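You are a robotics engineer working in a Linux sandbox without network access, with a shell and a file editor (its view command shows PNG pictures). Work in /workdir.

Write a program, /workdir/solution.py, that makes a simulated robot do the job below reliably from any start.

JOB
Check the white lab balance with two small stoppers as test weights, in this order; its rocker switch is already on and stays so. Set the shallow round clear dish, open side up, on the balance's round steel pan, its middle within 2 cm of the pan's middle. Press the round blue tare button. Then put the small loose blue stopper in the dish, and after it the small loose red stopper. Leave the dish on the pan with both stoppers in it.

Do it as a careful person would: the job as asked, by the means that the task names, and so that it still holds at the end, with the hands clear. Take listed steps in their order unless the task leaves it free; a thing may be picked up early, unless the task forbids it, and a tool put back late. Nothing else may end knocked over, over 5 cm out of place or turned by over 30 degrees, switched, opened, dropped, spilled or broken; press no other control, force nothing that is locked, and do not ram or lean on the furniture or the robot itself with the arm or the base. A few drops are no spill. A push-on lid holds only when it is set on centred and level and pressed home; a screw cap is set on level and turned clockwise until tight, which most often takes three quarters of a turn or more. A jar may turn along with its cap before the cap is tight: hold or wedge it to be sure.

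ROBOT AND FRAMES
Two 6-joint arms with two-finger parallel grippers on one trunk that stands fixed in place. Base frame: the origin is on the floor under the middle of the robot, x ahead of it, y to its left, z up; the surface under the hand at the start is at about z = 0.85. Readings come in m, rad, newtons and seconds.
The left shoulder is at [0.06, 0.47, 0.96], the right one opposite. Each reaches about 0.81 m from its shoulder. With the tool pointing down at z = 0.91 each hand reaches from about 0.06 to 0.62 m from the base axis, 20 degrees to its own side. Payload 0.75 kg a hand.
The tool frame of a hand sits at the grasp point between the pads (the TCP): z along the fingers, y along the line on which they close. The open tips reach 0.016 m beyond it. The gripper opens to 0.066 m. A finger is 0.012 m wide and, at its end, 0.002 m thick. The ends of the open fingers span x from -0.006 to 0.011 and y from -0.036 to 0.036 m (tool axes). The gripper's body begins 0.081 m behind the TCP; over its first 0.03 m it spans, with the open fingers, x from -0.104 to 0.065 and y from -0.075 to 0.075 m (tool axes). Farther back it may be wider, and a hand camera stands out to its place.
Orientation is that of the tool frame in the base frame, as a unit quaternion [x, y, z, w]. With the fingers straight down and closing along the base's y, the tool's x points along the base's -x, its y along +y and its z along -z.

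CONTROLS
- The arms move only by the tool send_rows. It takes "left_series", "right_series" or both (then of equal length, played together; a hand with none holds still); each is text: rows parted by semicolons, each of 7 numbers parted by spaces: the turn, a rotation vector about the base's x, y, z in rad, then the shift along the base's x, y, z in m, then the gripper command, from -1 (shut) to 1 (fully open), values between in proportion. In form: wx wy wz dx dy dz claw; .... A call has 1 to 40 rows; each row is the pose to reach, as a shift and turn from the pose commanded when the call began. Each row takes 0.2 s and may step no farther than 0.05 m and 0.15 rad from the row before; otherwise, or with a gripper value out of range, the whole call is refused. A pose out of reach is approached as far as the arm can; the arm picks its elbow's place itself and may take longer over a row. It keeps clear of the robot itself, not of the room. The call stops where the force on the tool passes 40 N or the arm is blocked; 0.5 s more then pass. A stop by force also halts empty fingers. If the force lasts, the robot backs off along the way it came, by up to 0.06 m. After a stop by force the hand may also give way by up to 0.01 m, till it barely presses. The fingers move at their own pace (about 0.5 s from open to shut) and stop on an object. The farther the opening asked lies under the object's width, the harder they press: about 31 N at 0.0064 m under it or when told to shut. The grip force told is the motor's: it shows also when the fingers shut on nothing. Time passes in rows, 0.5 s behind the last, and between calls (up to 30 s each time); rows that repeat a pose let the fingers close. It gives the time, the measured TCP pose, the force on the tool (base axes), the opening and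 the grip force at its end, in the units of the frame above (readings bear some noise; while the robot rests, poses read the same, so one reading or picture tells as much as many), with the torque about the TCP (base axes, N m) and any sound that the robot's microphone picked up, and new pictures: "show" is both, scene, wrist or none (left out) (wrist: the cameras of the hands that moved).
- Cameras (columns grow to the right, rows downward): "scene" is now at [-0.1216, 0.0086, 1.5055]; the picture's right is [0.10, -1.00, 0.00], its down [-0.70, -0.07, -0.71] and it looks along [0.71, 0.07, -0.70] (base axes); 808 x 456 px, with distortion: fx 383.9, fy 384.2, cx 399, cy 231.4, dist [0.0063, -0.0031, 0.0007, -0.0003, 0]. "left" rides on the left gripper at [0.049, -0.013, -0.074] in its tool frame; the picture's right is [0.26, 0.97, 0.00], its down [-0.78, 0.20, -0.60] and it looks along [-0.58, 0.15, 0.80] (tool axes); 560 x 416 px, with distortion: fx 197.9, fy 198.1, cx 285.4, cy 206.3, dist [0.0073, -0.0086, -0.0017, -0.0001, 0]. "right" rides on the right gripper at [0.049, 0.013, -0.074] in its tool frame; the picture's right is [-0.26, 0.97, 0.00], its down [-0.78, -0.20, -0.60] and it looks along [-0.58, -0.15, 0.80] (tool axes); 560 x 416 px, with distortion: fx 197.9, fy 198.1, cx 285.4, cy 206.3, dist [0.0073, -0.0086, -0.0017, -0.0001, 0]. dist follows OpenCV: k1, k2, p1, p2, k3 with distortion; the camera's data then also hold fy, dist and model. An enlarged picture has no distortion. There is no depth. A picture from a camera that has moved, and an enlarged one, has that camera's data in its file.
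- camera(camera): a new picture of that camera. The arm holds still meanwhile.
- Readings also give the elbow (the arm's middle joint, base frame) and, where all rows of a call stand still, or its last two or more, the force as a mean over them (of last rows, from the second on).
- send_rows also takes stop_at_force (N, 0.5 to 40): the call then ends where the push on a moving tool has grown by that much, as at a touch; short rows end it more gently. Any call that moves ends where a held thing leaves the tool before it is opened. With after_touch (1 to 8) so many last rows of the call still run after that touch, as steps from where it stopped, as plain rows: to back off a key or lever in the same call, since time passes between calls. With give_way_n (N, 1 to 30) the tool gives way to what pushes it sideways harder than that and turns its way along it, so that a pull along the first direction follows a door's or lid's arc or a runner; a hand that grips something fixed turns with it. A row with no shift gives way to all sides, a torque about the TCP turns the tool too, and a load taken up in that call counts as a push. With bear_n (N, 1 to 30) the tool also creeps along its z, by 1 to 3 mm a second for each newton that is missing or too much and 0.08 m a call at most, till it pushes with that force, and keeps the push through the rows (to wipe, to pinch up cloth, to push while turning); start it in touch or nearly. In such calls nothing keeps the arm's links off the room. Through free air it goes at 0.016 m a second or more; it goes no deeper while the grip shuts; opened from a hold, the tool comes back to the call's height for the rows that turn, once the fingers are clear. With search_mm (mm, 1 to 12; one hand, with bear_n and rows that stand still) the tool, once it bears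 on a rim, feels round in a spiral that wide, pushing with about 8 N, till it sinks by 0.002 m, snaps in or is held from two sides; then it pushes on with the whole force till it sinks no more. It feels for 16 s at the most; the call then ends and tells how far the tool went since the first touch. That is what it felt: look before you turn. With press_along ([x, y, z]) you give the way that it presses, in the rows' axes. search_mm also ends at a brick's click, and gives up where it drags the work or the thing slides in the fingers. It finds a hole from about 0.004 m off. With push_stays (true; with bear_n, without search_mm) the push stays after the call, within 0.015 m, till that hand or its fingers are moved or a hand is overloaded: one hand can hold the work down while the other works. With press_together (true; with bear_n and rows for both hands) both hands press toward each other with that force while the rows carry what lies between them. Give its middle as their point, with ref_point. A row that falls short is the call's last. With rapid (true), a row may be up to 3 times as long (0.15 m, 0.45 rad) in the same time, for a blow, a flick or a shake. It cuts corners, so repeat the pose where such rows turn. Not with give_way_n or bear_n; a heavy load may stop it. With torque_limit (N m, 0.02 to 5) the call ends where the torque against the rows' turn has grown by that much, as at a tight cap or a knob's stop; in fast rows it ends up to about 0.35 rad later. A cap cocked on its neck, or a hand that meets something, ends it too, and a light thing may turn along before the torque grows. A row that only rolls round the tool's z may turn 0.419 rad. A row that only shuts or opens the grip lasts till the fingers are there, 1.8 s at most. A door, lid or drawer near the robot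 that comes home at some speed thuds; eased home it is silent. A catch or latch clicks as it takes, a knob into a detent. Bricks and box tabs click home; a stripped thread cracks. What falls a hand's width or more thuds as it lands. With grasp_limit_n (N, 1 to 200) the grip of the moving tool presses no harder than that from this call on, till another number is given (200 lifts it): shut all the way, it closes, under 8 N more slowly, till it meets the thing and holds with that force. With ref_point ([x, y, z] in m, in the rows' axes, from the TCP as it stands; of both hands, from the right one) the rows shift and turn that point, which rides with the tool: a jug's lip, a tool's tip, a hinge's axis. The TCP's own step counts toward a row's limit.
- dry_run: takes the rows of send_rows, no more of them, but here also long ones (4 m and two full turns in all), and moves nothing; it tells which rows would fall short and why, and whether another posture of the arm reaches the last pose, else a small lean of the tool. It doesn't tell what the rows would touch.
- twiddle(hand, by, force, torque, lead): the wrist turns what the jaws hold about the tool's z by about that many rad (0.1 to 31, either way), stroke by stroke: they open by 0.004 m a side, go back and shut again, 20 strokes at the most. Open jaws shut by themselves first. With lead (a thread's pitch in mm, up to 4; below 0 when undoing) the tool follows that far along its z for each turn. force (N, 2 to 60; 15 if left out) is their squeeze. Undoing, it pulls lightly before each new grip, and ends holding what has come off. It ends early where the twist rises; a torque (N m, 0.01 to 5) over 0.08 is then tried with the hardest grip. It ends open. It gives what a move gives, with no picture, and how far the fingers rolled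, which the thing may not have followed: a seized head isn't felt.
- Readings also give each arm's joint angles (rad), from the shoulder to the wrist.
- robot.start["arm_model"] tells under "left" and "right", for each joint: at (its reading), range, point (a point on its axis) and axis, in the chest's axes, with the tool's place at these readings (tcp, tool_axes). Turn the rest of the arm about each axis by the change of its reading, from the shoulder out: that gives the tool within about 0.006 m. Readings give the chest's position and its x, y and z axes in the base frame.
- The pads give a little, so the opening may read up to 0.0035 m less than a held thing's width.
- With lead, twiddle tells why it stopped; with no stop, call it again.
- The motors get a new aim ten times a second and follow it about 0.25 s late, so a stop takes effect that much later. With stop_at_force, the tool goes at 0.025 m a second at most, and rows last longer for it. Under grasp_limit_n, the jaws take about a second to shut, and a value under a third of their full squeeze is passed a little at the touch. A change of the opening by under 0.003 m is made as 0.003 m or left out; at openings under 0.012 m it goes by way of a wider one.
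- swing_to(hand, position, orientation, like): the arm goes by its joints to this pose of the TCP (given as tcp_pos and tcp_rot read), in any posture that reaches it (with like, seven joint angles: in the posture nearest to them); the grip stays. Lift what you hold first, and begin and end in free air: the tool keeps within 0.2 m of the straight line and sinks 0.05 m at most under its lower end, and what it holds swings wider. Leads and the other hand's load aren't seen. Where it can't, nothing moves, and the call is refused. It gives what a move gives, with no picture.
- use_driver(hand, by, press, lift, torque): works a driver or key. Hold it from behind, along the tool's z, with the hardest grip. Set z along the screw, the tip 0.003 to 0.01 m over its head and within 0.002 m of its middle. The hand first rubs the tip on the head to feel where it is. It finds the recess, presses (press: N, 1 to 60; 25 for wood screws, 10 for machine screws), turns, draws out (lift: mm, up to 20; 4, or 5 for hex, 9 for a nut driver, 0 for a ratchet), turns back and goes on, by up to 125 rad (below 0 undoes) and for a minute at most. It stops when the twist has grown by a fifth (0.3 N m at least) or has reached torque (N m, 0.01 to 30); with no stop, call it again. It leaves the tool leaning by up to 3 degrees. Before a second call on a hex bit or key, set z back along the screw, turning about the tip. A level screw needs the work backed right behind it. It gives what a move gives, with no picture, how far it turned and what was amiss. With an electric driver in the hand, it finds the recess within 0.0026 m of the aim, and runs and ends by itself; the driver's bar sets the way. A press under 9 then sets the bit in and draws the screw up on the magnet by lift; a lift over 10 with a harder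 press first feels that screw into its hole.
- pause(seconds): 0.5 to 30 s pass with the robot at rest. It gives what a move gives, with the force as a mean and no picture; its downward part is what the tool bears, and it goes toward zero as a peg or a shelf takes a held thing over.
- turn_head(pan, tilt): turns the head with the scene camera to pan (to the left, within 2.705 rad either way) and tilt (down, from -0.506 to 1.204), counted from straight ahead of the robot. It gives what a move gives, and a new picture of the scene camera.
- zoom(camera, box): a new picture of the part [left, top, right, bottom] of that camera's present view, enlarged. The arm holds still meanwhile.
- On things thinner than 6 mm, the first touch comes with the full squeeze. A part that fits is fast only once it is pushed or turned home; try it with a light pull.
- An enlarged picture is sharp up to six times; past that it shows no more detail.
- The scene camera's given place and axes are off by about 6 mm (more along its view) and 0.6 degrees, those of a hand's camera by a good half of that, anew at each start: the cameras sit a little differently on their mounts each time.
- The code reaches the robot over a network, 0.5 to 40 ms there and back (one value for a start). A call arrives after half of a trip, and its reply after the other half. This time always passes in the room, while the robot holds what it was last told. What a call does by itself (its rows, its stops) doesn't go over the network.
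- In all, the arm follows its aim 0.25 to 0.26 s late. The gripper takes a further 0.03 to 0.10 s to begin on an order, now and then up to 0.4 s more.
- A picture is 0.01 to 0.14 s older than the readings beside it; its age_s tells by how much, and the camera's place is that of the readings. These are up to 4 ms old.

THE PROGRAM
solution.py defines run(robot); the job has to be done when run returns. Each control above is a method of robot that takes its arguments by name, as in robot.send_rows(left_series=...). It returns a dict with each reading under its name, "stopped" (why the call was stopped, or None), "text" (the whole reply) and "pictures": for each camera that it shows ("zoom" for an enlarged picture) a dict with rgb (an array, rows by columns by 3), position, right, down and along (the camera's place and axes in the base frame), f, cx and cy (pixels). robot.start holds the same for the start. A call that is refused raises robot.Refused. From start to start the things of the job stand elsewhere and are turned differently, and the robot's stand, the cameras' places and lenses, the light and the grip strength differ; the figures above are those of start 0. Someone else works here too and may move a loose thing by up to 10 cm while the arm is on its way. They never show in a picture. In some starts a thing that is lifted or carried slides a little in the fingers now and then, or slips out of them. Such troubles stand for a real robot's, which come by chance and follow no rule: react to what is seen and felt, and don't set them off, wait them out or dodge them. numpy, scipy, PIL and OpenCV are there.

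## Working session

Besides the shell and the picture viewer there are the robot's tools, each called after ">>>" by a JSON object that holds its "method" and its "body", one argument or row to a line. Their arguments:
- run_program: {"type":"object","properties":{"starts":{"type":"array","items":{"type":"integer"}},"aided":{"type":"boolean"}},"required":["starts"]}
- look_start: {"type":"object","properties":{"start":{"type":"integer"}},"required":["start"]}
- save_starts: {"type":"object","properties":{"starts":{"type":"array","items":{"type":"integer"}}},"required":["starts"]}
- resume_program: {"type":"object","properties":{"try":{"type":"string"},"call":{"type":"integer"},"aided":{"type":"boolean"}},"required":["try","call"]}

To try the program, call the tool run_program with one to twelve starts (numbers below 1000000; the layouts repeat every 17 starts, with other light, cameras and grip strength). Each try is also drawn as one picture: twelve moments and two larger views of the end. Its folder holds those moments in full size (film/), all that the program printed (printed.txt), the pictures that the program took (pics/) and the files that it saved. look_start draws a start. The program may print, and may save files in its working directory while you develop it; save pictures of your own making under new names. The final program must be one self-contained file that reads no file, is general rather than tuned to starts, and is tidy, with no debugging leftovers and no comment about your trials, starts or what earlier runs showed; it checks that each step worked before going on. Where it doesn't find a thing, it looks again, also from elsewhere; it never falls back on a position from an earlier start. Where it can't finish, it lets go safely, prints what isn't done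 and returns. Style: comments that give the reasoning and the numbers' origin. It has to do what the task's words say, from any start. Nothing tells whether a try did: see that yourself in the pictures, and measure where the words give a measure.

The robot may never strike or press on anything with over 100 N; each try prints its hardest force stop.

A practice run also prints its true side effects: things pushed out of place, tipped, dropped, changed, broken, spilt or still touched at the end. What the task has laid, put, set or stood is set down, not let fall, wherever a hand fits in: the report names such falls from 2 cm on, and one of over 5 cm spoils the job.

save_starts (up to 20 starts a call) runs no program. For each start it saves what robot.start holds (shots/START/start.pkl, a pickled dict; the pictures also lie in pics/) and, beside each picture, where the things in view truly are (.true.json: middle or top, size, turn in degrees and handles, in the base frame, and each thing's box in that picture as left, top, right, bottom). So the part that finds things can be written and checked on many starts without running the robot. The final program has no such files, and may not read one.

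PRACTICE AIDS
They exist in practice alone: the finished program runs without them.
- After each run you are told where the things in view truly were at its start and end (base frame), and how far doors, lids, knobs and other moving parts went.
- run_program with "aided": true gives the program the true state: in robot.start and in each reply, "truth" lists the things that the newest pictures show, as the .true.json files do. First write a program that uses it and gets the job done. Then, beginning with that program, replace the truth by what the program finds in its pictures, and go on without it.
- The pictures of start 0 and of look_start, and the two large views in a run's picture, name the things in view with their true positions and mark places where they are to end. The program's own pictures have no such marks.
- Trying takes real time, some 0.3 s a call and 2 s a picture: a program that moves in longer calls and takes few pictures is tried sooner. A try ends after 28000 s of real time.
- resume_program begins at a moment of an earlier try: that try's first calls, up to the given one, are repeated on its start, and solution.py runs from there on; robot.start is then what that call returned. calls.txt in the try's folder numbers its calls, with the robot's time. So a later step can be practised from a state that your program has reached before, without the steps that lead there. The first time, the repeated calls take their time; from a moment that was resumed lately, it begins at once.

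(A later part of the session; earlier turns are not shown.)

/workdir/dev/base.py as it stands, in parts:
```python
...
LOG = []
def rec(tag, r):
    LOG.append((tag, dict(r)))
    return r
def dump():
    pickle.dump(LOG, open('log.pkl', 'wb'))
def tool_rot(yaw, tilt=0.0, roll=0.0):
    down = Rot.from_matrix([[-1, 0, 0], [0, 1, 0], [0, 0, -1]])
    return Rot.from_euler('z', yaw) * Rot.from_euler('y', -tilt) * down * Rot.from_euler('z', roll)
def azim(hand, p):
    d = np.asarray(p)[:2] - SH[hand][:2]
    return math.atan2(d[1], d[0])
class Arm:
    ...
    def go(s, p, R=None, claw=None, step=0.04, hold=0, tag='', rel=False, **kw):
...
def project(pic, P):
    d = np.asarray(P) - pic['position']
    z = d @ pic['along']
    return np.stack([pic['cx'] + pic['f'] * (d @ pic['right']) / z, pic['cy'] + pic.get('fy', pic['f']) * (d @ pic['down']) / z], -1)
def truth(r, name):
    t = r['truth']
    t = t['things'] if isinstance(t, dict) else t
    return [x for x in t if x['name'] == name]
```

View /tmp/a.png

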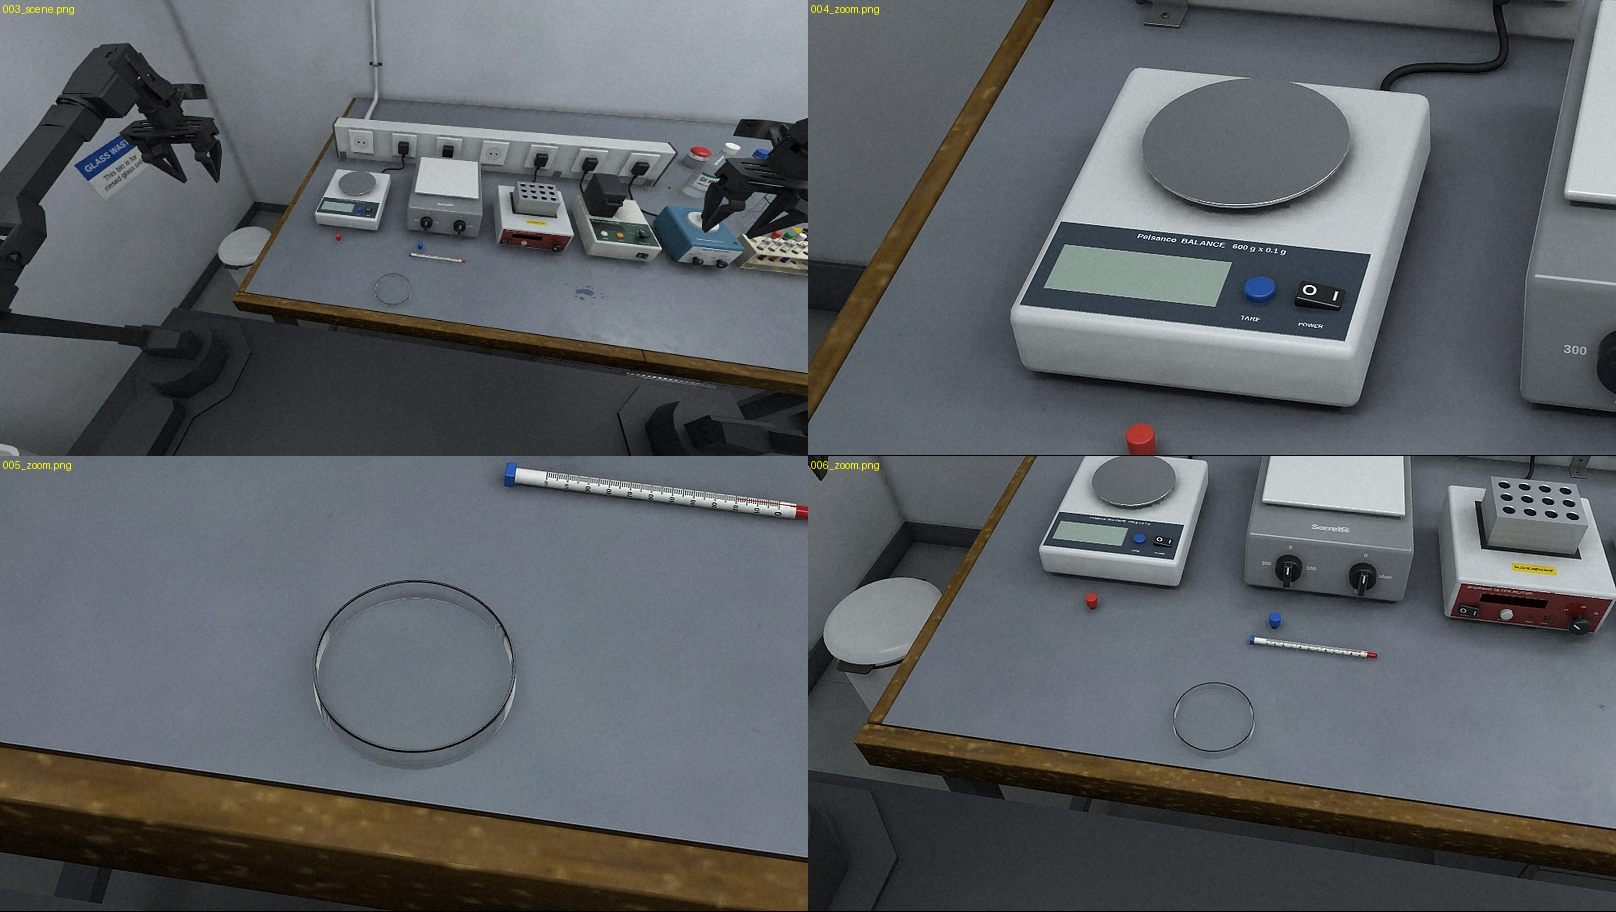

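View /tmp/b.png

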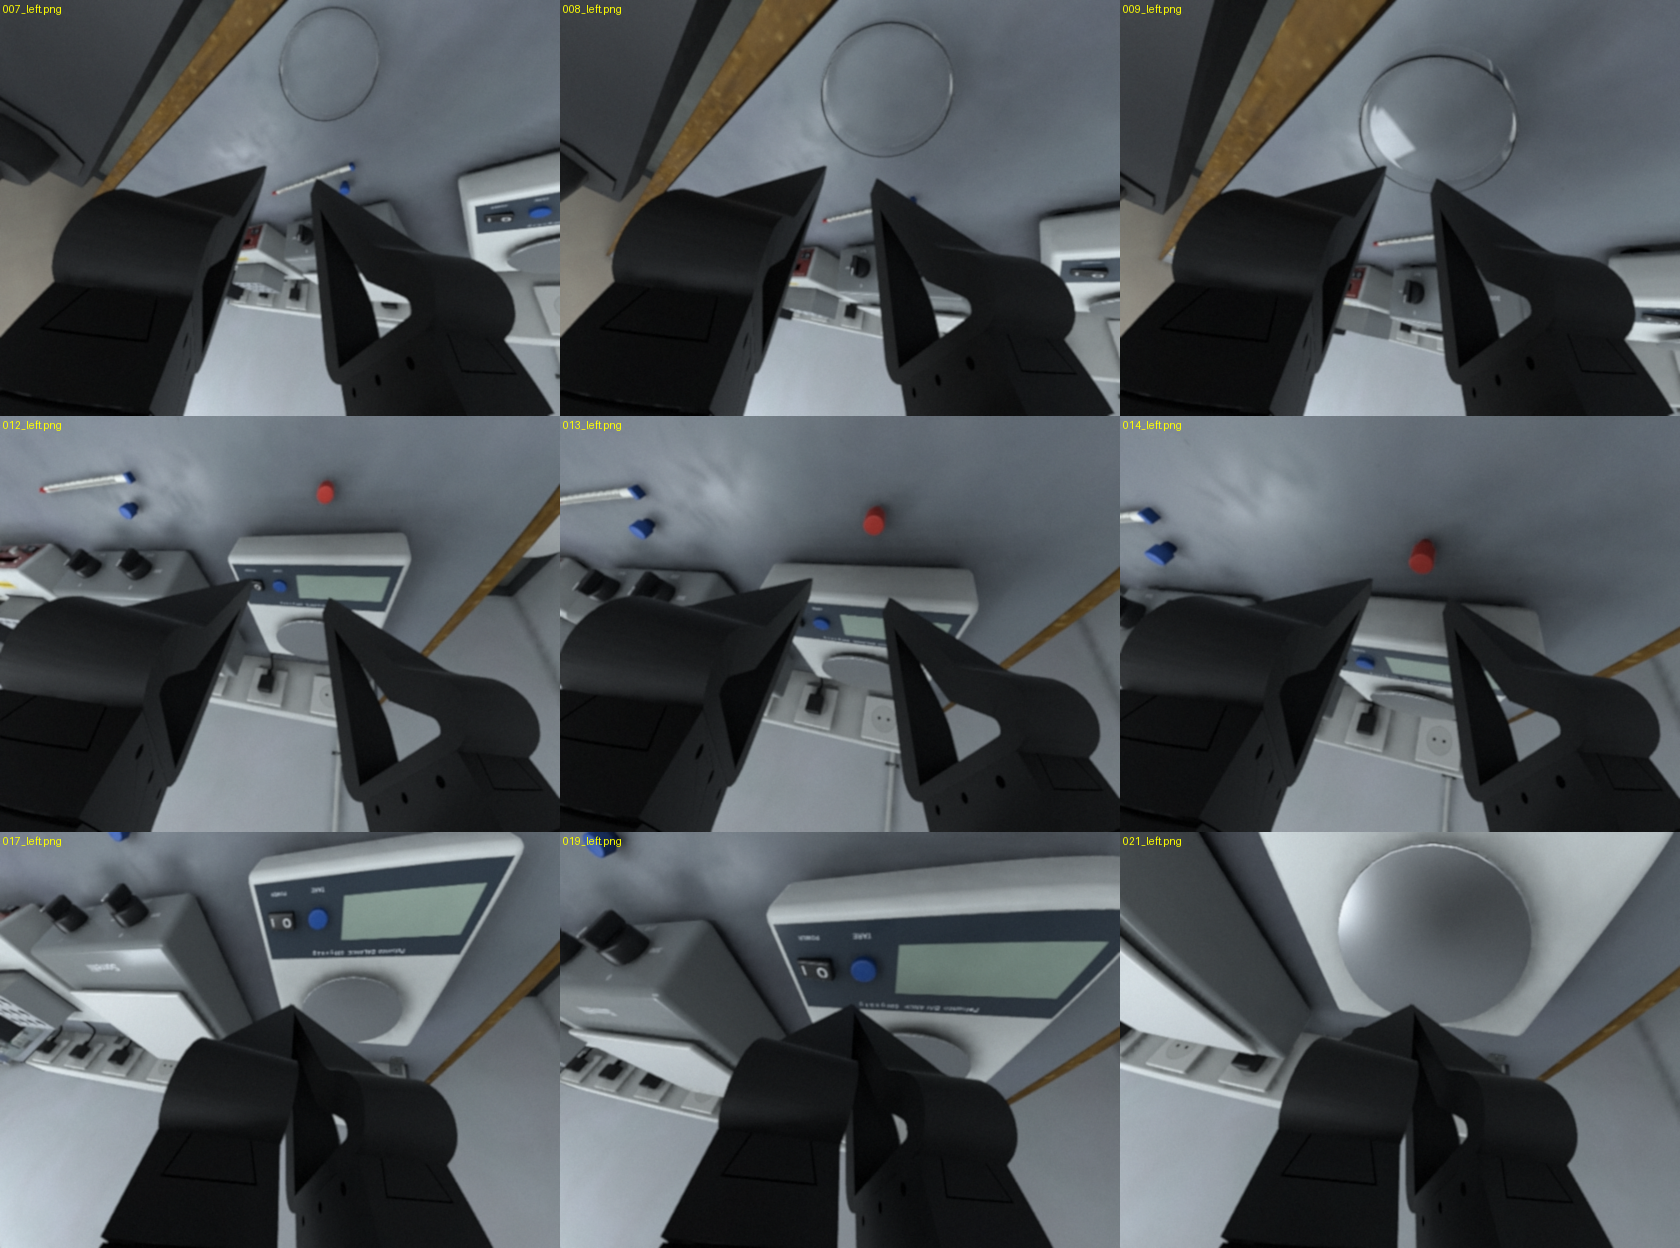

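```bash
cd /workdir; cat > dev/kin.py <<'EOF'
import numpy as np, math
from scipy.spatial.transform import Rotation as Rot
class Kin:
    def __init__(s, start, hand):
        m = start['arm_model'][hand]
        s.idx = [i for i, a in enumerate(m['axis']) if np.linalg.norm(a) > 0.5]
        C = np.array(start['chest axes']).T; c = np.array(start['chest position'])
        s.at = np.array(m['at'])[s.idx]
        s.lim = np.array(m['range'])[s.idx]
        s.ax = np.array(m['axis'])[s.idx] @ C.T; s.ax /= np.linalg.norm(s.ax, axis=1)[:, None]
        s.pt = np.array(m['point'])[s.idx] @ C.T + c
        s.tcp = C @ m['tcp'] + c
        s.R = Rot.from_matrix(C @ np.array(m['tool_axes']).T).as_matrix()
    def fk(s, q):
        R, t = np.eye(3), np.zeros(3); A = []; P = []
        for a, p, d in zip(s.ax, s.pt, q - s.at):
            A.append(R @ a); P.append(R @ p + t)
            Q = Rot.from_rotvec(a * d).as_matrix()
            t = t + R @ (p - Q @ p); R = R @ Q
        x = R @ s.tcp + t
        A = np.array(A); P = np.array(P)
        J = np.vstack([np.cross(A, x - P).T, A.T])
        return x, R @ s.R, J
    def ik(s, p, R, q):
        q = q.copy()
        for _ in range(100):
            x, Q, J = s.fk(q)
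            e = np.r_[p - x, Rot.from_matrix(R @ Q.T).as_rotvec()]
            if np.abs(e).max() < 1e-6: return q
            d = np.linalg.solve(J.T @ J + 1e-6 * np.eye(6), J.T @ e)
            q += d * min(1, 0.3 / np.abs(d).max())
        return None
EOF
cat > /tmp/a.py <<'EOF'
import sys,pickle,re; sys.path.insert(0,'dev')
from kin import *
from base import *
np.set_printoptions(suppress=True,linewidth=200)
L=pickle.load(open('runs/002_start1/log.pkl','rb'))
K=Kin(L[0][1],'left')
lines=[l for l in open('runs/002_start1/printed.txt') if ' cmd ' in l][1:]
recs=[(t,r) for t,r in L if t!='start' and t!='head' and not t.startswith('zoom')][1:]
qp=None
for l,(t,r) in zip(lines,recs):
    cp=np.array(re.search(r'cmd \[(.*?)\]',l).group(1).split(),float)
    if t=='park L': R=tool_rot(0)
    elif t not in('up','small'): R=tool_rot(azim('left',cp),math.radians(20))
    q=np.array(r['left_joint angles'])[K.idx]
    x,Q,J=K.fk(q)
    qm=K.ik(np.array(r['left_tcp_pos']),Rot.from_quat(r['left_tcp_rot']).as_matrix(),q)
    qc=K.ik(cp,R.as_matrix(),q)
    tau=J.T@np.r_[r['left_wrist_force'],r['left_moment']]
    print('%-12s'%t,'fk err',((x-r['left_tcp_pos'])*1000).round(1),'dq',None if qp is None else ((q-qp)*1000).round(),'qc-q',((qc-q)*1000).round(),'tau',tau.round(2))
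    qp=q
EOF
python3 /tmp/a.py
```

```text
park L       fk err [-0.1  0.2  0.2] dq None qc-q [ -3. -17.  -2.  -3.  -4.  -3.] tau [-0.21  1.72  1.48 -0.16 -0.77  0.04]
dish 0.15    fk err [-0.4 -0.1  0.4] dq [1008.  392.   92.    9. -845.  -10.] qc-q [  7.   9. -12. -12.  -7.   6.] tau [-0.32  1.15  4.59 -0.26  2.88 -0.05]
dish 0.08    fk err [ 0.5 -0.   0.4] dq [   1.   75.  133.    4. -221.   -7.] qc-q [  6.   5.   7. -16. -10.  13.] tau [-0.05 -2.07 -1.58 -0.11 -0.11 -0.06]
dish 0.04    fk err [0.2 0.1 0.3] dq [   0.   56.   70.    3. -126.   -3.] qc-q [  6.  11.   1. -19.  -9.  17.] tau [ 0.21 -2.25 -1.65 -0.01 -0.15 -0.05]
up           fk err [-0.1 -0.  -0.5] dq [   0.  -92. -199.   -3.  333.    3.] qc-q [  6. -30. -16. -16.   7.  13.] tau [ 0.15  2.81  1.42  0.06 -0.36  0.02]
red 0.15     fk err [ 0.   0.3 -0.1] dq [-529.  -82.   59.    0.   -1.    0.] qc-q [  3.  -6. -10. -16.   0.  13.] tau [ 0.07  1.75  3.2  -0.04  1.15 -0.02]
red 0.08     fk err [0.2 0.  0.2] dq [  -3.   56.  141.    3. -217.   -5.] qc-q [  6.  11.   4. -19. -10.  19.] tau [ 0.56 -2.28 -1.99  0.12 -0.26 -0.06]
red 0.04     fk err [0.7 0.1 0.3] dq [  -2.   64.   68.    4. -133.   -5.] qc-q [  8.  11.   1. -23.  -7.  24.] tau [ 0.17 -2.68 -2.27  0.09 -0.33  0.01]
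up           fk err [-0.1  0.1  0.1] dq [   2. -115. -253.  -13.  407.   12.] qc-q [  6. -23. -20. -10.   9.  11.] tau [-0.68  3.44  1.96 -0.24 -0.31  0.01]
button 0.12  fk err [0.6 0.5 0.4] dq [  10.  262. -389.    0.   98.    3.] qc-q [  7.  11. -22. -10.   6.   8.] tau [-0.29  1.65  5.26 -0.17  3.19 -0.04]
button 0.07  fk err [0.6 0.4 0.8] dq [   0.   26.  110.    0. -143.    0.] qc-q [  7.   8.   3. -10.  -8.   8.] tau [-0.28 -2.46 -1.84 -0.17 -0.18 -0.05]
button 0.04  fk err [0.5 0.8 0.7] dq [  0.  24.  68.   0. -91.   0.] qc-q [  7.   9.  -1. -10.  -7.   8.] tau [ 0.09 -2.51 -1.82 -0.06 -0.19 -0.06]
pan 0.09     fk err [0.2 0.2 0.1] dq [-132.  320. -694.    4.  380.    0.] qc-q [  1.   9. -27. -14.  13.   8.] tau [-0.06  2.64  5.88 -0.07  4.58 -0.06]
pan 0.05     fk err [0.  0.2 0.3] dq [  -2.   -4.  125.    0. -125.    0.] qc-q [  3.   6.  -6. -14.  -1.   8.] tau [ 0.85 -3.14 -2.1   0.21 -0.31 -0.  ]
small        fk err [0.2 0.3 0.1] dq [0. 4. 0. 0. 0. 0.] qc-q [  3.   2. -12. -14.   5.   8.] tau [ 0.76  2.07  5.33  0.12  3.85 -0.01]
small        fk err [0.2 0.2 0. ] dq [0. 0. 0. 0. 3. 0.] qc-q [  3.   2. -18. -14.   9.   8.] tau [ 0.06  0.85  3.47 -0.05  2.78  0.02]
small        fk err [0.2 0.1 0. ] dq [0. 0. 0. 0. 0. 0.] qc-q [  3.   2. -25. -14.  15.   8.] tau [0.04 1.75 3.47 0.06 2.27 0.04]
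small        fk err [0.2 0.1 0.1] dq [0. 0. 0. 0. 0. 0.] qc-q [  3.   2. -18. -14.   9.   8.] tau [ 0.21 -1.42 -0.23  0.15  0.58  0.05]
small        fk err [0.1 0.3 0. ] dq [ 0.  0.  2.  0. -5.  0.] qc-q [  3.   2. -14. -14.   7.   8.] tau [-0.16 -2.72 -2.83  0.04 -1.19  0.07]
small        fk err [ 0.2  0.1 -0. ] dq [ 0.  0.  3.  0. -5.  0.] qc-q [  3.   2. -11. -14.   6.   8.] tau [ 0.37 -3.3  -2.72  0.22 -0.81  0.05]
small        fk err [ 0.2  0.1 -0.2] dq [-2.  0.  7.  0. -4. -3.] qc-q [  1.  -1. -12. -13.   7.   8.] tau [ 0.4  -3.08 -2.97  0.15 -1.14  0.03]
small        fk err [-0.3 -0.2 -0.5] dq [-3.  0.  7.  0.  0. -4.] qc-q [  1.  -4. -13. -11.   5.   8.] tau [ 0.62 -2.94 -3.57  0.14 -1.75  0.01]
small        fk err [0.3 0.8 0.4] dq [-4. -2.  6.  0. -3. -1.] qc-q [  1.  -5. -14. -10.   5.   5.] tau [ 0.8  -1.97 -3.4   0.18 -2.01 -0.02]
small        fk err [ 0.   0.7 -0.6] dq [ 0.  2.  1.  0.  0. -2.] qc-q [  5.  -4. -20. -11.   8.  11.] tau [-0.35 -0.15  0.5  -0.14  0.57 -0.01]
small        fk err [ 0.   0.7 -0.5] dq [ 0.  0. -1.  0.  0.  0.] qc-q [  8.  -1. -25. -13.  10.  15.] tau [-0.14  2.88  5.58 -0.07  3.72 -0.01]
small        fk err [0.3 0.3 0.4] dq [ 4.  0. -4.  0.  0.  5.] qc-q [  8.   2. -27. -14.  13.  13.] tau [-0.41  2.91  5.58 -0.09  3.64 -0.01]
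small        fk err [-0.1  0.2 -0.1] dq [2. 0. 0. 0. 0. 2.] qc-q [  7.  -6. -11. -14.   6.  13.] tau [-0.21 -1.59 -1.87 -0.01 -0.88 -0.  ]
small        fk err [-0.1 -0.1  0.2] dq [ 1. -2. 11.  0. -4.  0.] qc-q [  8. -13.  -7. -15.   4.  14.] tau [-0.2  -3.06 -4.45  0.03 -2.47  0.  ]
small        fk err [-0.2  0.3 -0.6] dq [ 2.  0. 21. -2. -8.  2.] qc-q [  7. -22. -13. -13.   5.  14.] tau [-0.6  -2.06 -5.12 -0.13 -3.49 -0.  ]
small        fk err [0.1 0.1 0.4] dq [ 0.  0. -6.  0.  0.  1.] qc-q [  6. -13. -22. -13.  12.  11.] tau [-0.34  2.91  4.36 -0.09  2.48 -0.02]
small        fk err [-0.1  0.3  0.5] dq [ 0.  0. -8.  0.  3.  0.] qc-q [  4.  -4. -29. -12.  15.  10.] tau [-0.18  2.29  4.4  -0.09  2.79  0.  ]
small        fk err [0.2 0.1 0.4] dq [  0.   2. -18.   0.   9.   0.] qc-q [  3.   2. -27. -12.  13.   8.] tau [ 0.71  2.89  5.54  0.21  3.6  -0.04]
```

```bash
cd /workdir; cat > /tmp/a.py <<'EOF'
import sys,pickle,re,cv2; sys.path.insert(0,'dev')
from base import *
np.set_printoptions(suppress=True,linewidth=200,precision=4)
L=pickle.load(open('runs/002_start1/log.pkl','rb'))
D=dict(L)
pic=D['zoom bal']['pictures']['zoom']
def ray(pic,uv):
    uv=np.asarray(uv,float)
    return pic['along']+((uv[...,0:1]-pic['cx'])/pic['f'])*pic['right']+((uv[...,1:2]-pic['cy'])/pic.get('fy',pic['f']))*pic['down']
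def onz(pic,uv,z):
    d=ray(pic,uv); return pic['position']+d*((z-pic['position'][2])/d[...,2:3])
im=pic['rgb']
cv2.imwrite('/tmp/a.png',cv2.resize(im[40:420,180:640,::-1],None,fx=3,fy=3,interpolation=cv2.INTER_CUBIC))
print('btn',onz(pic,[452,287],0.907))
print('pan',onz(pic,[[335,146],[542,136],[440,79],[436,202]],0.913))
for n,p in dict(disp=[[256,245],[423,262],[409,306],[237,289]],panel=[[250,222],[562,254],[538,341],[213,305]],sw=[[490,281],[536,285],[532,308],[487,302]],btn=[[436,287],[468,288]]).items():
    print(n,onz(pic,p,0.9))
print(D['red 0.04']['truth'])
EOF
python3 /tmp/a.py
```

```text
btn [0.5223 0.223  0.907 ]
pan [[0.6205 0.3126 0.913 ]
 [0.6466 0.2009 0.913 ]
 [0.6912 0.2703 0.913 ]
 [0.581  0.2454 0.913 ]]
disp [[0.547  0.3365 0.9   ]
 [0.5468 0.2452 0.9   ]
 [0.5123 0.2439 0.9   ]
 [0.5117 0.3353 0.9   ]]
panel [[0.5649 0.3457 0.9   ]
 [0.5641 0.1741 0.9   ]
 [0.4966 0.1732 0.9   ]
 [0.498  0.3435 0.9   ]]
sw [[0.5374 0.207  0.9   ]
 [0.5379 0.1827 0.9   ]
 [0.5202 0.1812 0.9   ]
 [0.5212 0.205  0.9   ]]
btn [[0.5286 0.2337 0.9   ]
 [0.5303 0.2171 0.9   ]]
[{'name': 'petri dish', 'centre': [0.292, 0.094, 0.857], 'size': [0.088, 0.088, 0.014], 'yaw': 90.0, 'tilt': 0, 'foot_top_z': [0.85, 0.864]}, {'name': 'balance pan', 'top': [0.62, 0.26, 0.913], 'size': [0.084, 0.084], 'yaw': -90.0}, {'name': 'balance tare button', 'centre': [0.51, 0.226, 0.904], 'handles': [[0.51, 0.226, 0.907]], 'moves': 'slides', 'axis': [0.0, 0.0, -1.0], 'now': -0.0, 'shut_open': [0.0, 0.002]}, {'name': 'spare stopper', 'centre': [0.439, 0.044, 0.859], 'size': [0.014, 0.014, 0.019], 'yaw': 41.0, 'tilt': 0, 'foot_top_z': [0.85, 0.869]}, {'name': 'spare stopper', 'centre': [0.435, 0.272, 0.859], 'size': [0.014, 0.014, 0.019], 'yaw': -101.0, 'tilt': 0, 'foot_top_z': [0.85, 0.869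]}, {'name': 'balance power switch', 'centre': [0.51, 0.195, 0.903], 'handles': [[0.51, 0.194, 0.907]], 'moves': 'turns', 'axis': [1.0, 0.0, 0.0], 'pivot': [0.51, 0.195, 0.902], 'now': 9.0, 'shut_open': [-9.0, 9.0]}, {'name': 'lab balance', 'centre': [0.585, 0.26, 0.878], 'size': [0.18, 0.22, 0.057], 'yaw': -90.0, 'tilt': 0, 'foot_top_z': [0.85, 0.907]}, {'name': 'balance pan', 'centre': [0.62, 0.26, 0.907], 'size': [0.116, 0.116, 0.011], 'yaw': -90.0, 'tilt': 0, 'foot_top_z': [0.902, 0.913]}, {'name': 'hotplate heat dial', 'centre': [0.488, 0.035, 0.9], 'handles': [[0.49, 0.035, 0.899]], 'moves': 'turns', 'axis': [-0.99, 0.0, 0.15], 'pivot': [0.499, 0.035, 0.898], 'now': 270.0, 'shut_open': [270.0, 0.0]}, {'name': 'glass thermometer', 'centre': [0.41, -0.005, 0.854], 'size': [0.009, 0.009, 0.15], 'yaw': 0.0, 'tilt': 89, 'foot_top_z': [0.849, 0.859]}, {'name': 'colorimeter read button', 'centre': [0.51, -0.461, 0.912], 'handles': [[0.51, -0.461, 0.915]], 'moves': 'slides', 'axis': [0.0, 0.0, -1.0], 'now': -0.0, 'shut_open': [0.0, 0.002]}, {'name': 'colorimeter zero button', 'centre': [0.51, -0.423, 0.912], 'handles': [[0.51, -0.423, 0.915]], 'moves': 'slides', 'axis': [0.0, 0.0, -1.0], 'now': -0.0, 'shut_open': [0.0, 0.002]}, {'name': 'colorimeter filter dial', 'centre': [0.514, -0.516, 0.921], 'handles': [[0.514, -0.516, 0.924]], 'moves': 'turns', 'axis': [0.0, 0.0, -1.0], 'pivot': [0.514, -0.516, 0.91], 'now': 0.0, 'shut_open': [0.0, 110.0]}, {'name': 'hotplate stir dial', 'centre': [0.488, -0.055, 0.9], 'handles': [[0.49, -0.055, 0.899]], 'moves': 'turns', 'axis': [0.99, 0.0, -0.15], 'pivot': [0.499, -0.055, 0.898], 'now': 0.0, 'shut_open': [0.0, 180.0]}, {'name': 'colorimeter power switch', 'centre': [0.479, -0.52, 0.881], 'handles': [[0.475, -0.519, 0.881]], 'moves':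 'turns', 'axis': [0.0, 0.0, 1.0], 'pivot': [0.48, -0.52, 0.881], 'now': -9.0, 'shut_open': [-9.0, 9.0]}, {'name': 'hotplate', 'centre': [0.63, -0.01, 0.9], 'size': [0.2, 0.271, 0.1], 'yaw': -90.0, 'tilt': 0, 'foot_top_z': [0.85, 0.95]}]
```

View /tmp/a.png

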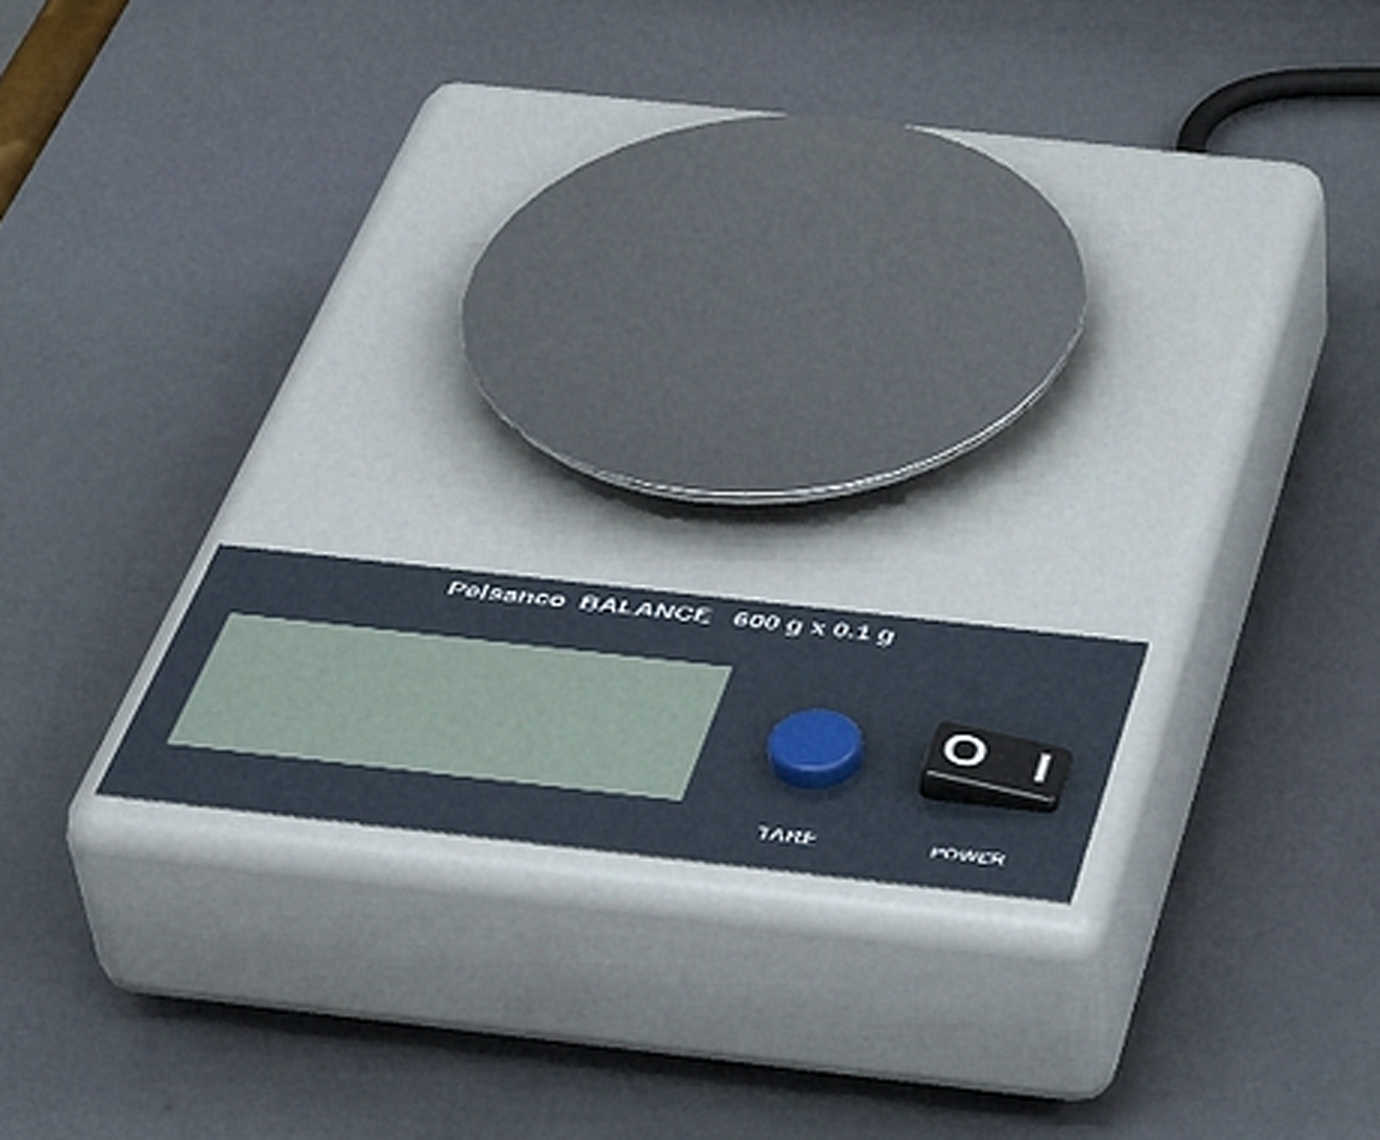

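```bash
cd /workdir; cat > dev/cal.py <<'EOF'
import sys,pickle,re,cv2; sys.path.insert(0,'/workdir/dev')
from base import *
from scipy.optimize import least_squares
from scipy import ndimage as ndi
np.set_printoptions(suppress=True,linewidth=200,precision=4)
def ray(pic,uv):
    uv=np.asarray(uv,float)
    return pic['along']+((uv[...,0:1]-pic['cx'])/pic['f'])*pic['right']+((uv[...,1:2]-pic['cy'])/pic.get('fy',pic['f']))*pic['down']
def onz(pic,uv,z):
    d=ray(pic,uv); return pic['position']+d*((z-pic['position'][2])/d[...,2:3])
def undist(pic):
    if 'dist' not in pic: return pic
    K=np.array([[pic['f'],0,pic['cx']],[0,pic['fy'],pic['cy']],[0,0,1]])
    p=dict(pic); p['rgb']=cv2.undistort(pic['rgb'],K,np.array(pic['dist'])); del p['dist']; return p
def moved(pic,x):
    R=Rot.from_rotvec(x[3:]).as_matrix(); p=dict(pic)
    p['position']=pic['position']+x[:3]
    for k in('right','down','along'): p[k]=R@pic[k]
    return p
def edge_pts(g,a,b,sign,w=4,n=20):
    t=np.linspace(.12,.88,n)[:,None]; P=a+(b-a)*t; d=(b-a)/np.linalg.norm(b-a); nn=np.array([-d[1],d[0]])*sign
    s=np.arange(-w,w+.01,.25)
    Q=P[:,None]+s[None,:,None]*nn
    v=ndi.map_coordinates(g,[Q[...,1],Q[...,0]],order=1,mode='nearest')
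    dv=ndi.gaussian_filter1d(v,3,axis=1,order=1)
    k=dv.argmax(1); ok=(dv.max(1)>1.5)&(k>1)&(k<len(s)-2)
    return (P+s[k][:,None]*nn)[ok]
def display_quad(pic):
    im=cv2.GaussianBlur(pic['rgb'].astype(np.float32),(0,0),1)
    r,g,b=im.transpose(2,0,1)
    m=((g-(r+b)/2)/(g+10)>0.045)&(g>90)
    n,lab,st,_=cv2.connectedComponentsWithStats(cv2.morphologyEx(m.astype(np.uint8),cv2.MORPH_OPEN,np.ones((3,3))))
    k=1+st[1:,4].argmax()
    c=max(cv2.findContours((lab==k).astype(np.uint8),0,1)[0],key=len)
    return cv2.approxPolyN(cv2.convexHull(c),4).reshape(4,2).astype(float)
def blob(pic,col,near,rad=40):
    im=pic['rgb'].astype(np.float32); r,g,b=im.transpose(2,0,1)
    m=(b-r)/(b+r+20)>0.33 if col=='blue' else (r-b)/(b+r+20)>0.25
    n,lab,st,c=cv2.connectedComponentsWithStats(m.astype(np.uint8))
    ks=[k for k in range(1,n) if st[k,4]>20 and np.linalg.norm(c[k]-near)<rad]
    return c[min(ks,key=lambda k:np.linalg.norm(c[k]-near))] if ks else None
EOF
cat > /tmp/a.py <<'EOF'
import sys; sys.path.insert(0,'dev')
from cal import *
L=pickle.load(open('runs/002_start1/log.pkl','rb'))
D=dict(L)
pic=D['zoom bal']['pictures']['zoom']
# scene calibration on button, pan centre, stoppers
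q=display_quad(pic); print(q, onz(pic,q,0.902)-(onz(pic,blob(pic,'blue',np.array([452,287])),0.9045)-[0.51,0.226,0.9045]))
off=(onz(pic,blob(pic,'blue',np.array([452,287])),0.9045)-[0.51,0.226,0.9045]); print(off)
print(onz(pic,[[219/3+180,545/3+40],[1148/3+180,642/3+40],[1072/3+180,904/3+40],[97/3+180,793/3+40]],0.902)-off)
disp=np.array([[0.531,0.338,0.902],[0.531,0.248,0.902],[0.497,0.248,0.902],[0.497,0.338,0.902]])
for t in ['red 0.15','red 0.08','button 0.12','button 0.07','button 0.04']:
    pic=undist(D[t]['pictures']['left'])
    q=display_quad(pic); pr=project(pic,disp)
    print(t,q.round().tolist(),pr.round().tolist())
    for c,P in [('blue',[0.51,0.226,0.9045]),('blue',[0.439,0.044,0.86]),('red',[0.435,0.272,0.86])]:
        u=project(pic,P); print('  ',u,blob(pic,c,u))
EOF
python3 /tmp/a.py
```

```text
[[424. 261.]
 [407. 307.]
 [234. 288.]
 [256. 243.]] [[0.5324 0.2464 0.902 ]
 [0.4962 0.2461 0.902 ]
 [0.4971 0.3382 0.902 ]
 [0.5333 0.3382 0.902 ]]
[ 0.0131 -0.0022  0.    ]
[[0.5501 0.3453 0.902 ]
 [0.5488 0.1754 0.902 ]
 [0.4812 0.1752 0.902 ]
 [0.4834 0.3452 0.902 ]]
red 0.15 [[390.0, 161.0], [381.0, 186.0], [298.0, 182.0], [295.0, 159.0]] [[379.0, 174.0], [295.0, 182.0], [288.0, 160.0], [384.0, 148.0]]
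   [271.3221 173.0723] [279.5252 169.3957]
   [111.8452 119.9563] [128.8882  93.9068]
   [302.4794  69.6297] [325.1047  76.8736]
red 0.08 [[322.0, 202.0], [325.0, 223.0], [284.0, 219.0], [279.0, 197.0]] [[391.0, 220.0], [290.0, 224.0], [281.0, 204.0], [399.0, 197.0]]
   [261.7445 215.7176] [261.3158 206.4803]
   [ 74.4315 148.126 ] [ 81.4172 111.8034]
   [298.4458 100.3953] [314.0748 105.449 ]
button 0.12 [[460.0, 103.0], [340.0, 109.0], [343.0, 63.0], [490.0, 48.0]] [[449.0, 76.0], [327.0, 100.0], [324.0, 54.0], [471.0, 16.0]]
   [297.5398  81.426 ] [317.5422  86.6567]
   [83.7228 19.6551] [117.4483   2.1264]
   [ 354.4129 -111.3888] None
button 0.07 [[482.0, 134.0], [338.0, 134.0], [342.0, 85.0], [528.0, 74.0]] [[481.0, 102.0], [330.0, 126.0], [327.0, 76.0], [519.0, 32.0]]
   [294.6602 106.4982] [311.3975 110.1213]
   [40.6534 29.5785] None
   [ 369.0092 -136.1257] None
button 0.04 [[498.0, 166.0], [335.0, 161.0], [338.0, 113.0], [554.0, 108.0]] [[506.0, 134.0], [332.0, 156.0], [328.0, 105.0], [561.0, 61.0]]
   [291.2241 136.169 ] [303.4694 136.4842]
   [ 5.6033 45.8834] None
   [ 380.9888 -143.9986] None
```

```bash
cd /workdir; cat > /tmp/a.py <<'EOF'
import sys; sys.path.insert(0,'dev')
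from cal import *
L=pickle.load(open('runs/002_start1/log.pkl','rb'))
D=dict(L)
disp=np.array([[0.5325,0.338,0.902],[0.5325,0.246,0.902],[0.4965,0.246,0.902],[0.4965,0.338,0.902]])
pan=np.array([[0.549,0.345,0.902],[0.549,0.175,0.902],[0.482,0.175,0.902],[0.482,0.345,0.902]])
for t in ['red 0.15','button 0.12','button 0.07','button 0.04']:
    pic=undist(D[t]['pictures']['left'])
    q=display_quad(pic); pr=project(pic,disp)
    q=np.array([q[np.linalg.norm(q-u,axis=1).argmin()] for u in pr])
    P=list(disp); U=list(q)
    for c,X in [('blue',[0.51,0.226,0.9045]),('blue',[0.439,0.044,0.86]),('red',[0.435,0.272,0.86])]:
        b=blob(pic,c,project(pic,X))
        if b is not None and b.min()>15: P.append(X);U.append(b)
    s=least_squares(lambda x:(project(moved(pic,x),np.array(P))-U).ravel(),np.zeros(6))
    g=pic['rgb'].astype(float).mean(2)
    for it in range(3):
        m=moved(pic,s.x); E=[]
        for quad,sg in((disp,1),(pan,-1)):
            u=project(m,quad); c=u.mean(0)
            for i in range(4):
                a,b=u[i],u[(i+1)%4]; nn=np.array([-(b-a)[1],(b-a)[0]])
                e=edge_pts(g,a,b,sg*np.sign(nn@(c-a)))
                E.append((quad[i],quad[(i+1)%4],e))
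        def res(x):
            m=moved(pic,x); r=[(project(m,np.array(P[4:]))-U[4:]).ravel()*2]
            for A,B,e in E:
                a,b=project(m,A),project(m,B); d=(b-a)/np.linalg.norm(b-a); r.append((e-a)@[-d[1],d[0]])
            return np.concatenate(r)
        s=least_squares(res,s.x,loss='soft_l1',f_scale=.5)
    R=Rot.from_rotvec(s.x[3:]); tcp=np.array(D[t]['left_tcp_pos']); TR=Rot.from_quat(D[t]['left_tcp_rot'])
    tt=pic['position']+s.x[:3]+R.apply(tcp-pic['position'])
    print(t,'cam shift',(s.x[:3]*1000).round(1),'rot',np.degrees(s.x[3:]).round(2),'rot in tool',np.degrees(TR.inv().apply(s.x[3:])).round(2),'tcp shift',((tt-tcp)*1000).round(1),'med res',np.median(np.abs(s.fun)).round(2),D[t]['left_joint angles'])
EOF
python3 /tmp/a.py
```

```text
red 0.15 cam shift [-12.7  -5.5   3.1] rot [-5.98 -0.36  5.72] rot in tool [ 2.96 -3.19 -7.05] tcp shift [-10.2  -4.2   5.7] med res 0.25 [0.483, 0.016, 0.0, 1.782, 0.016, 1.011, -0.014]
button 0.12 cam shift [-13.3   1.4   4.4] rot [-7.18 -0.47  4.39] rot in tool [ 4.26 -3.86 -6.16] tcp shift [-11.2   0.2   7.8] med res 0.27 [0.49, 0.283, 0.0, 1.349, 0.01, 1.166, -0.009]
button 0.07 cam shift [-10.8  -0.5   4.2] rot [-6.88 -0.25  5.07] rot in tool [ 3.85 -3.53 -6.76] tcp shift [-8.6 -0.6  7.2] med res 0.49 [0.49, 0.309, 0.0, 1.459, 0.01, 1.023, -0.009]
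button 0.04 cam shift [-8.9 -0.9  4.6] rot [-6.66 -0.04  5.51] rot in tool [ 3.62 -3.24 -7.15] tcp shift [-6.8 -0.2  7.2] med res 0.26 [0.49, 0.333, 0.0, 1.527, 0.01, 0.932, -0.009]
```

```bash
cd /workdir; cat dev/base.py dev/kin.py > solution.py; cat >> solution.py <<'EOF'
def run(robot):
    try: main(robot)
    finally: dump()
def main(robot):
    rec('start', robot.start)
    import builtins
    global print
    print = lambda *a, **k: None
    dish = np.array(truth(robot.start, 'petri dish')[0]['centre'])
    L, R = Arm(robot, 'left'), Arm(robot, 'right')
    K = Kin(robot.start, 'left')
    R.go([0.3, -0.45, 1.15], tool_rot(0), tag='park R')
    L.go([0.3, 0.47, 1.15], tool_rot(0), tag='park L')
    r = rec('head', robot.turn_head(pan=0.15, tilt=0.8))
    pic = r['pictures']['scene']
    rec('zoom wide', robot.zoom(camera='scene', box=[int(v) for v in np.r_[project(pic, [0.42, 0.08, 0.85]) - [170, 96], project(pic, [0.42, 0.08, 0.85]) + [170, 96]]]))
    rng = np.random.default_rng(1)
    n = 0
    while n < 26:
        p = np.array([rng.uniform(0.3, 0.6), rng.uniform(-0.03, 0.36), rng.uniform(0.99, 1.05)])
        if p[0] > 0.42 and p[1] < 0.18: continue
        look = np.array([0.54, 0.24])
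        az = azim('left', p)
        yaw = az + rng.uniform(-0.3, 1.0)
        Rr = tool_rot(yaw, math.radians(rng.uniform(0, 30)))
        q = K.ik(p, Rr.as_matrix(), np.array([-az, 0.2, 1.5, 0, 1.0, 0]))
        if q is None or q[2] < 0.6: continue
        n += 1
        r = L.go(p + [0, 0, 0.03], Rr, claw=-0.9, tag='via')
        r = L.go(p, Rr, tag='cal', show='wrist')
        r = LOG[-1][1]; r['cmd'] = (L.cp, L.cr.as_matrix()); LOG[-2][1]['cmd'] = (L.cp + [0, 0, .03], L.cr.as_matrix())
    b = np.array([0.51, 0.24, 0.97]); Rr = tool_rot(azim('left', b), math.radians(20))
    L.go(b + [0, 0, 0.05], Rr, tag='via')
    for d in ([0, 0, .03], [0, 0, -.025], [0, .03, 0], [0, -.03, 0], [.03, 0, 0], [-.03, 0, 0]):
        L.go(b + d, Rr, tag='via'); LOG[-1][1]['cmd'] = (L.cp, L.cr.as_matrix())
        L.go(b, Rr, tag='hys', show='wrist'); LOG[-1][1]['cmd'] = (L.cp, L.cr.as_matrix())
    for roll in (0.3, -0.3):
        L.go(b, tool_rot(azim('left', b), math.radians(20), roll), tag='via')
        L.go(b, Rr, tag='hys', show='wrist'); LOG[-1][1]['cmd'] = (L.cp, L.cr.as_matrix())
    for c in (1, 0, -1):
        r = L.go(b, Rr, claw=c, hold=3, tag='fingers')
        rec('zoom fingers %g' % c, robot.zoom(camera='left', box=[200, 110, 380, 244]))
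EOF
```

```text
(no output)
```

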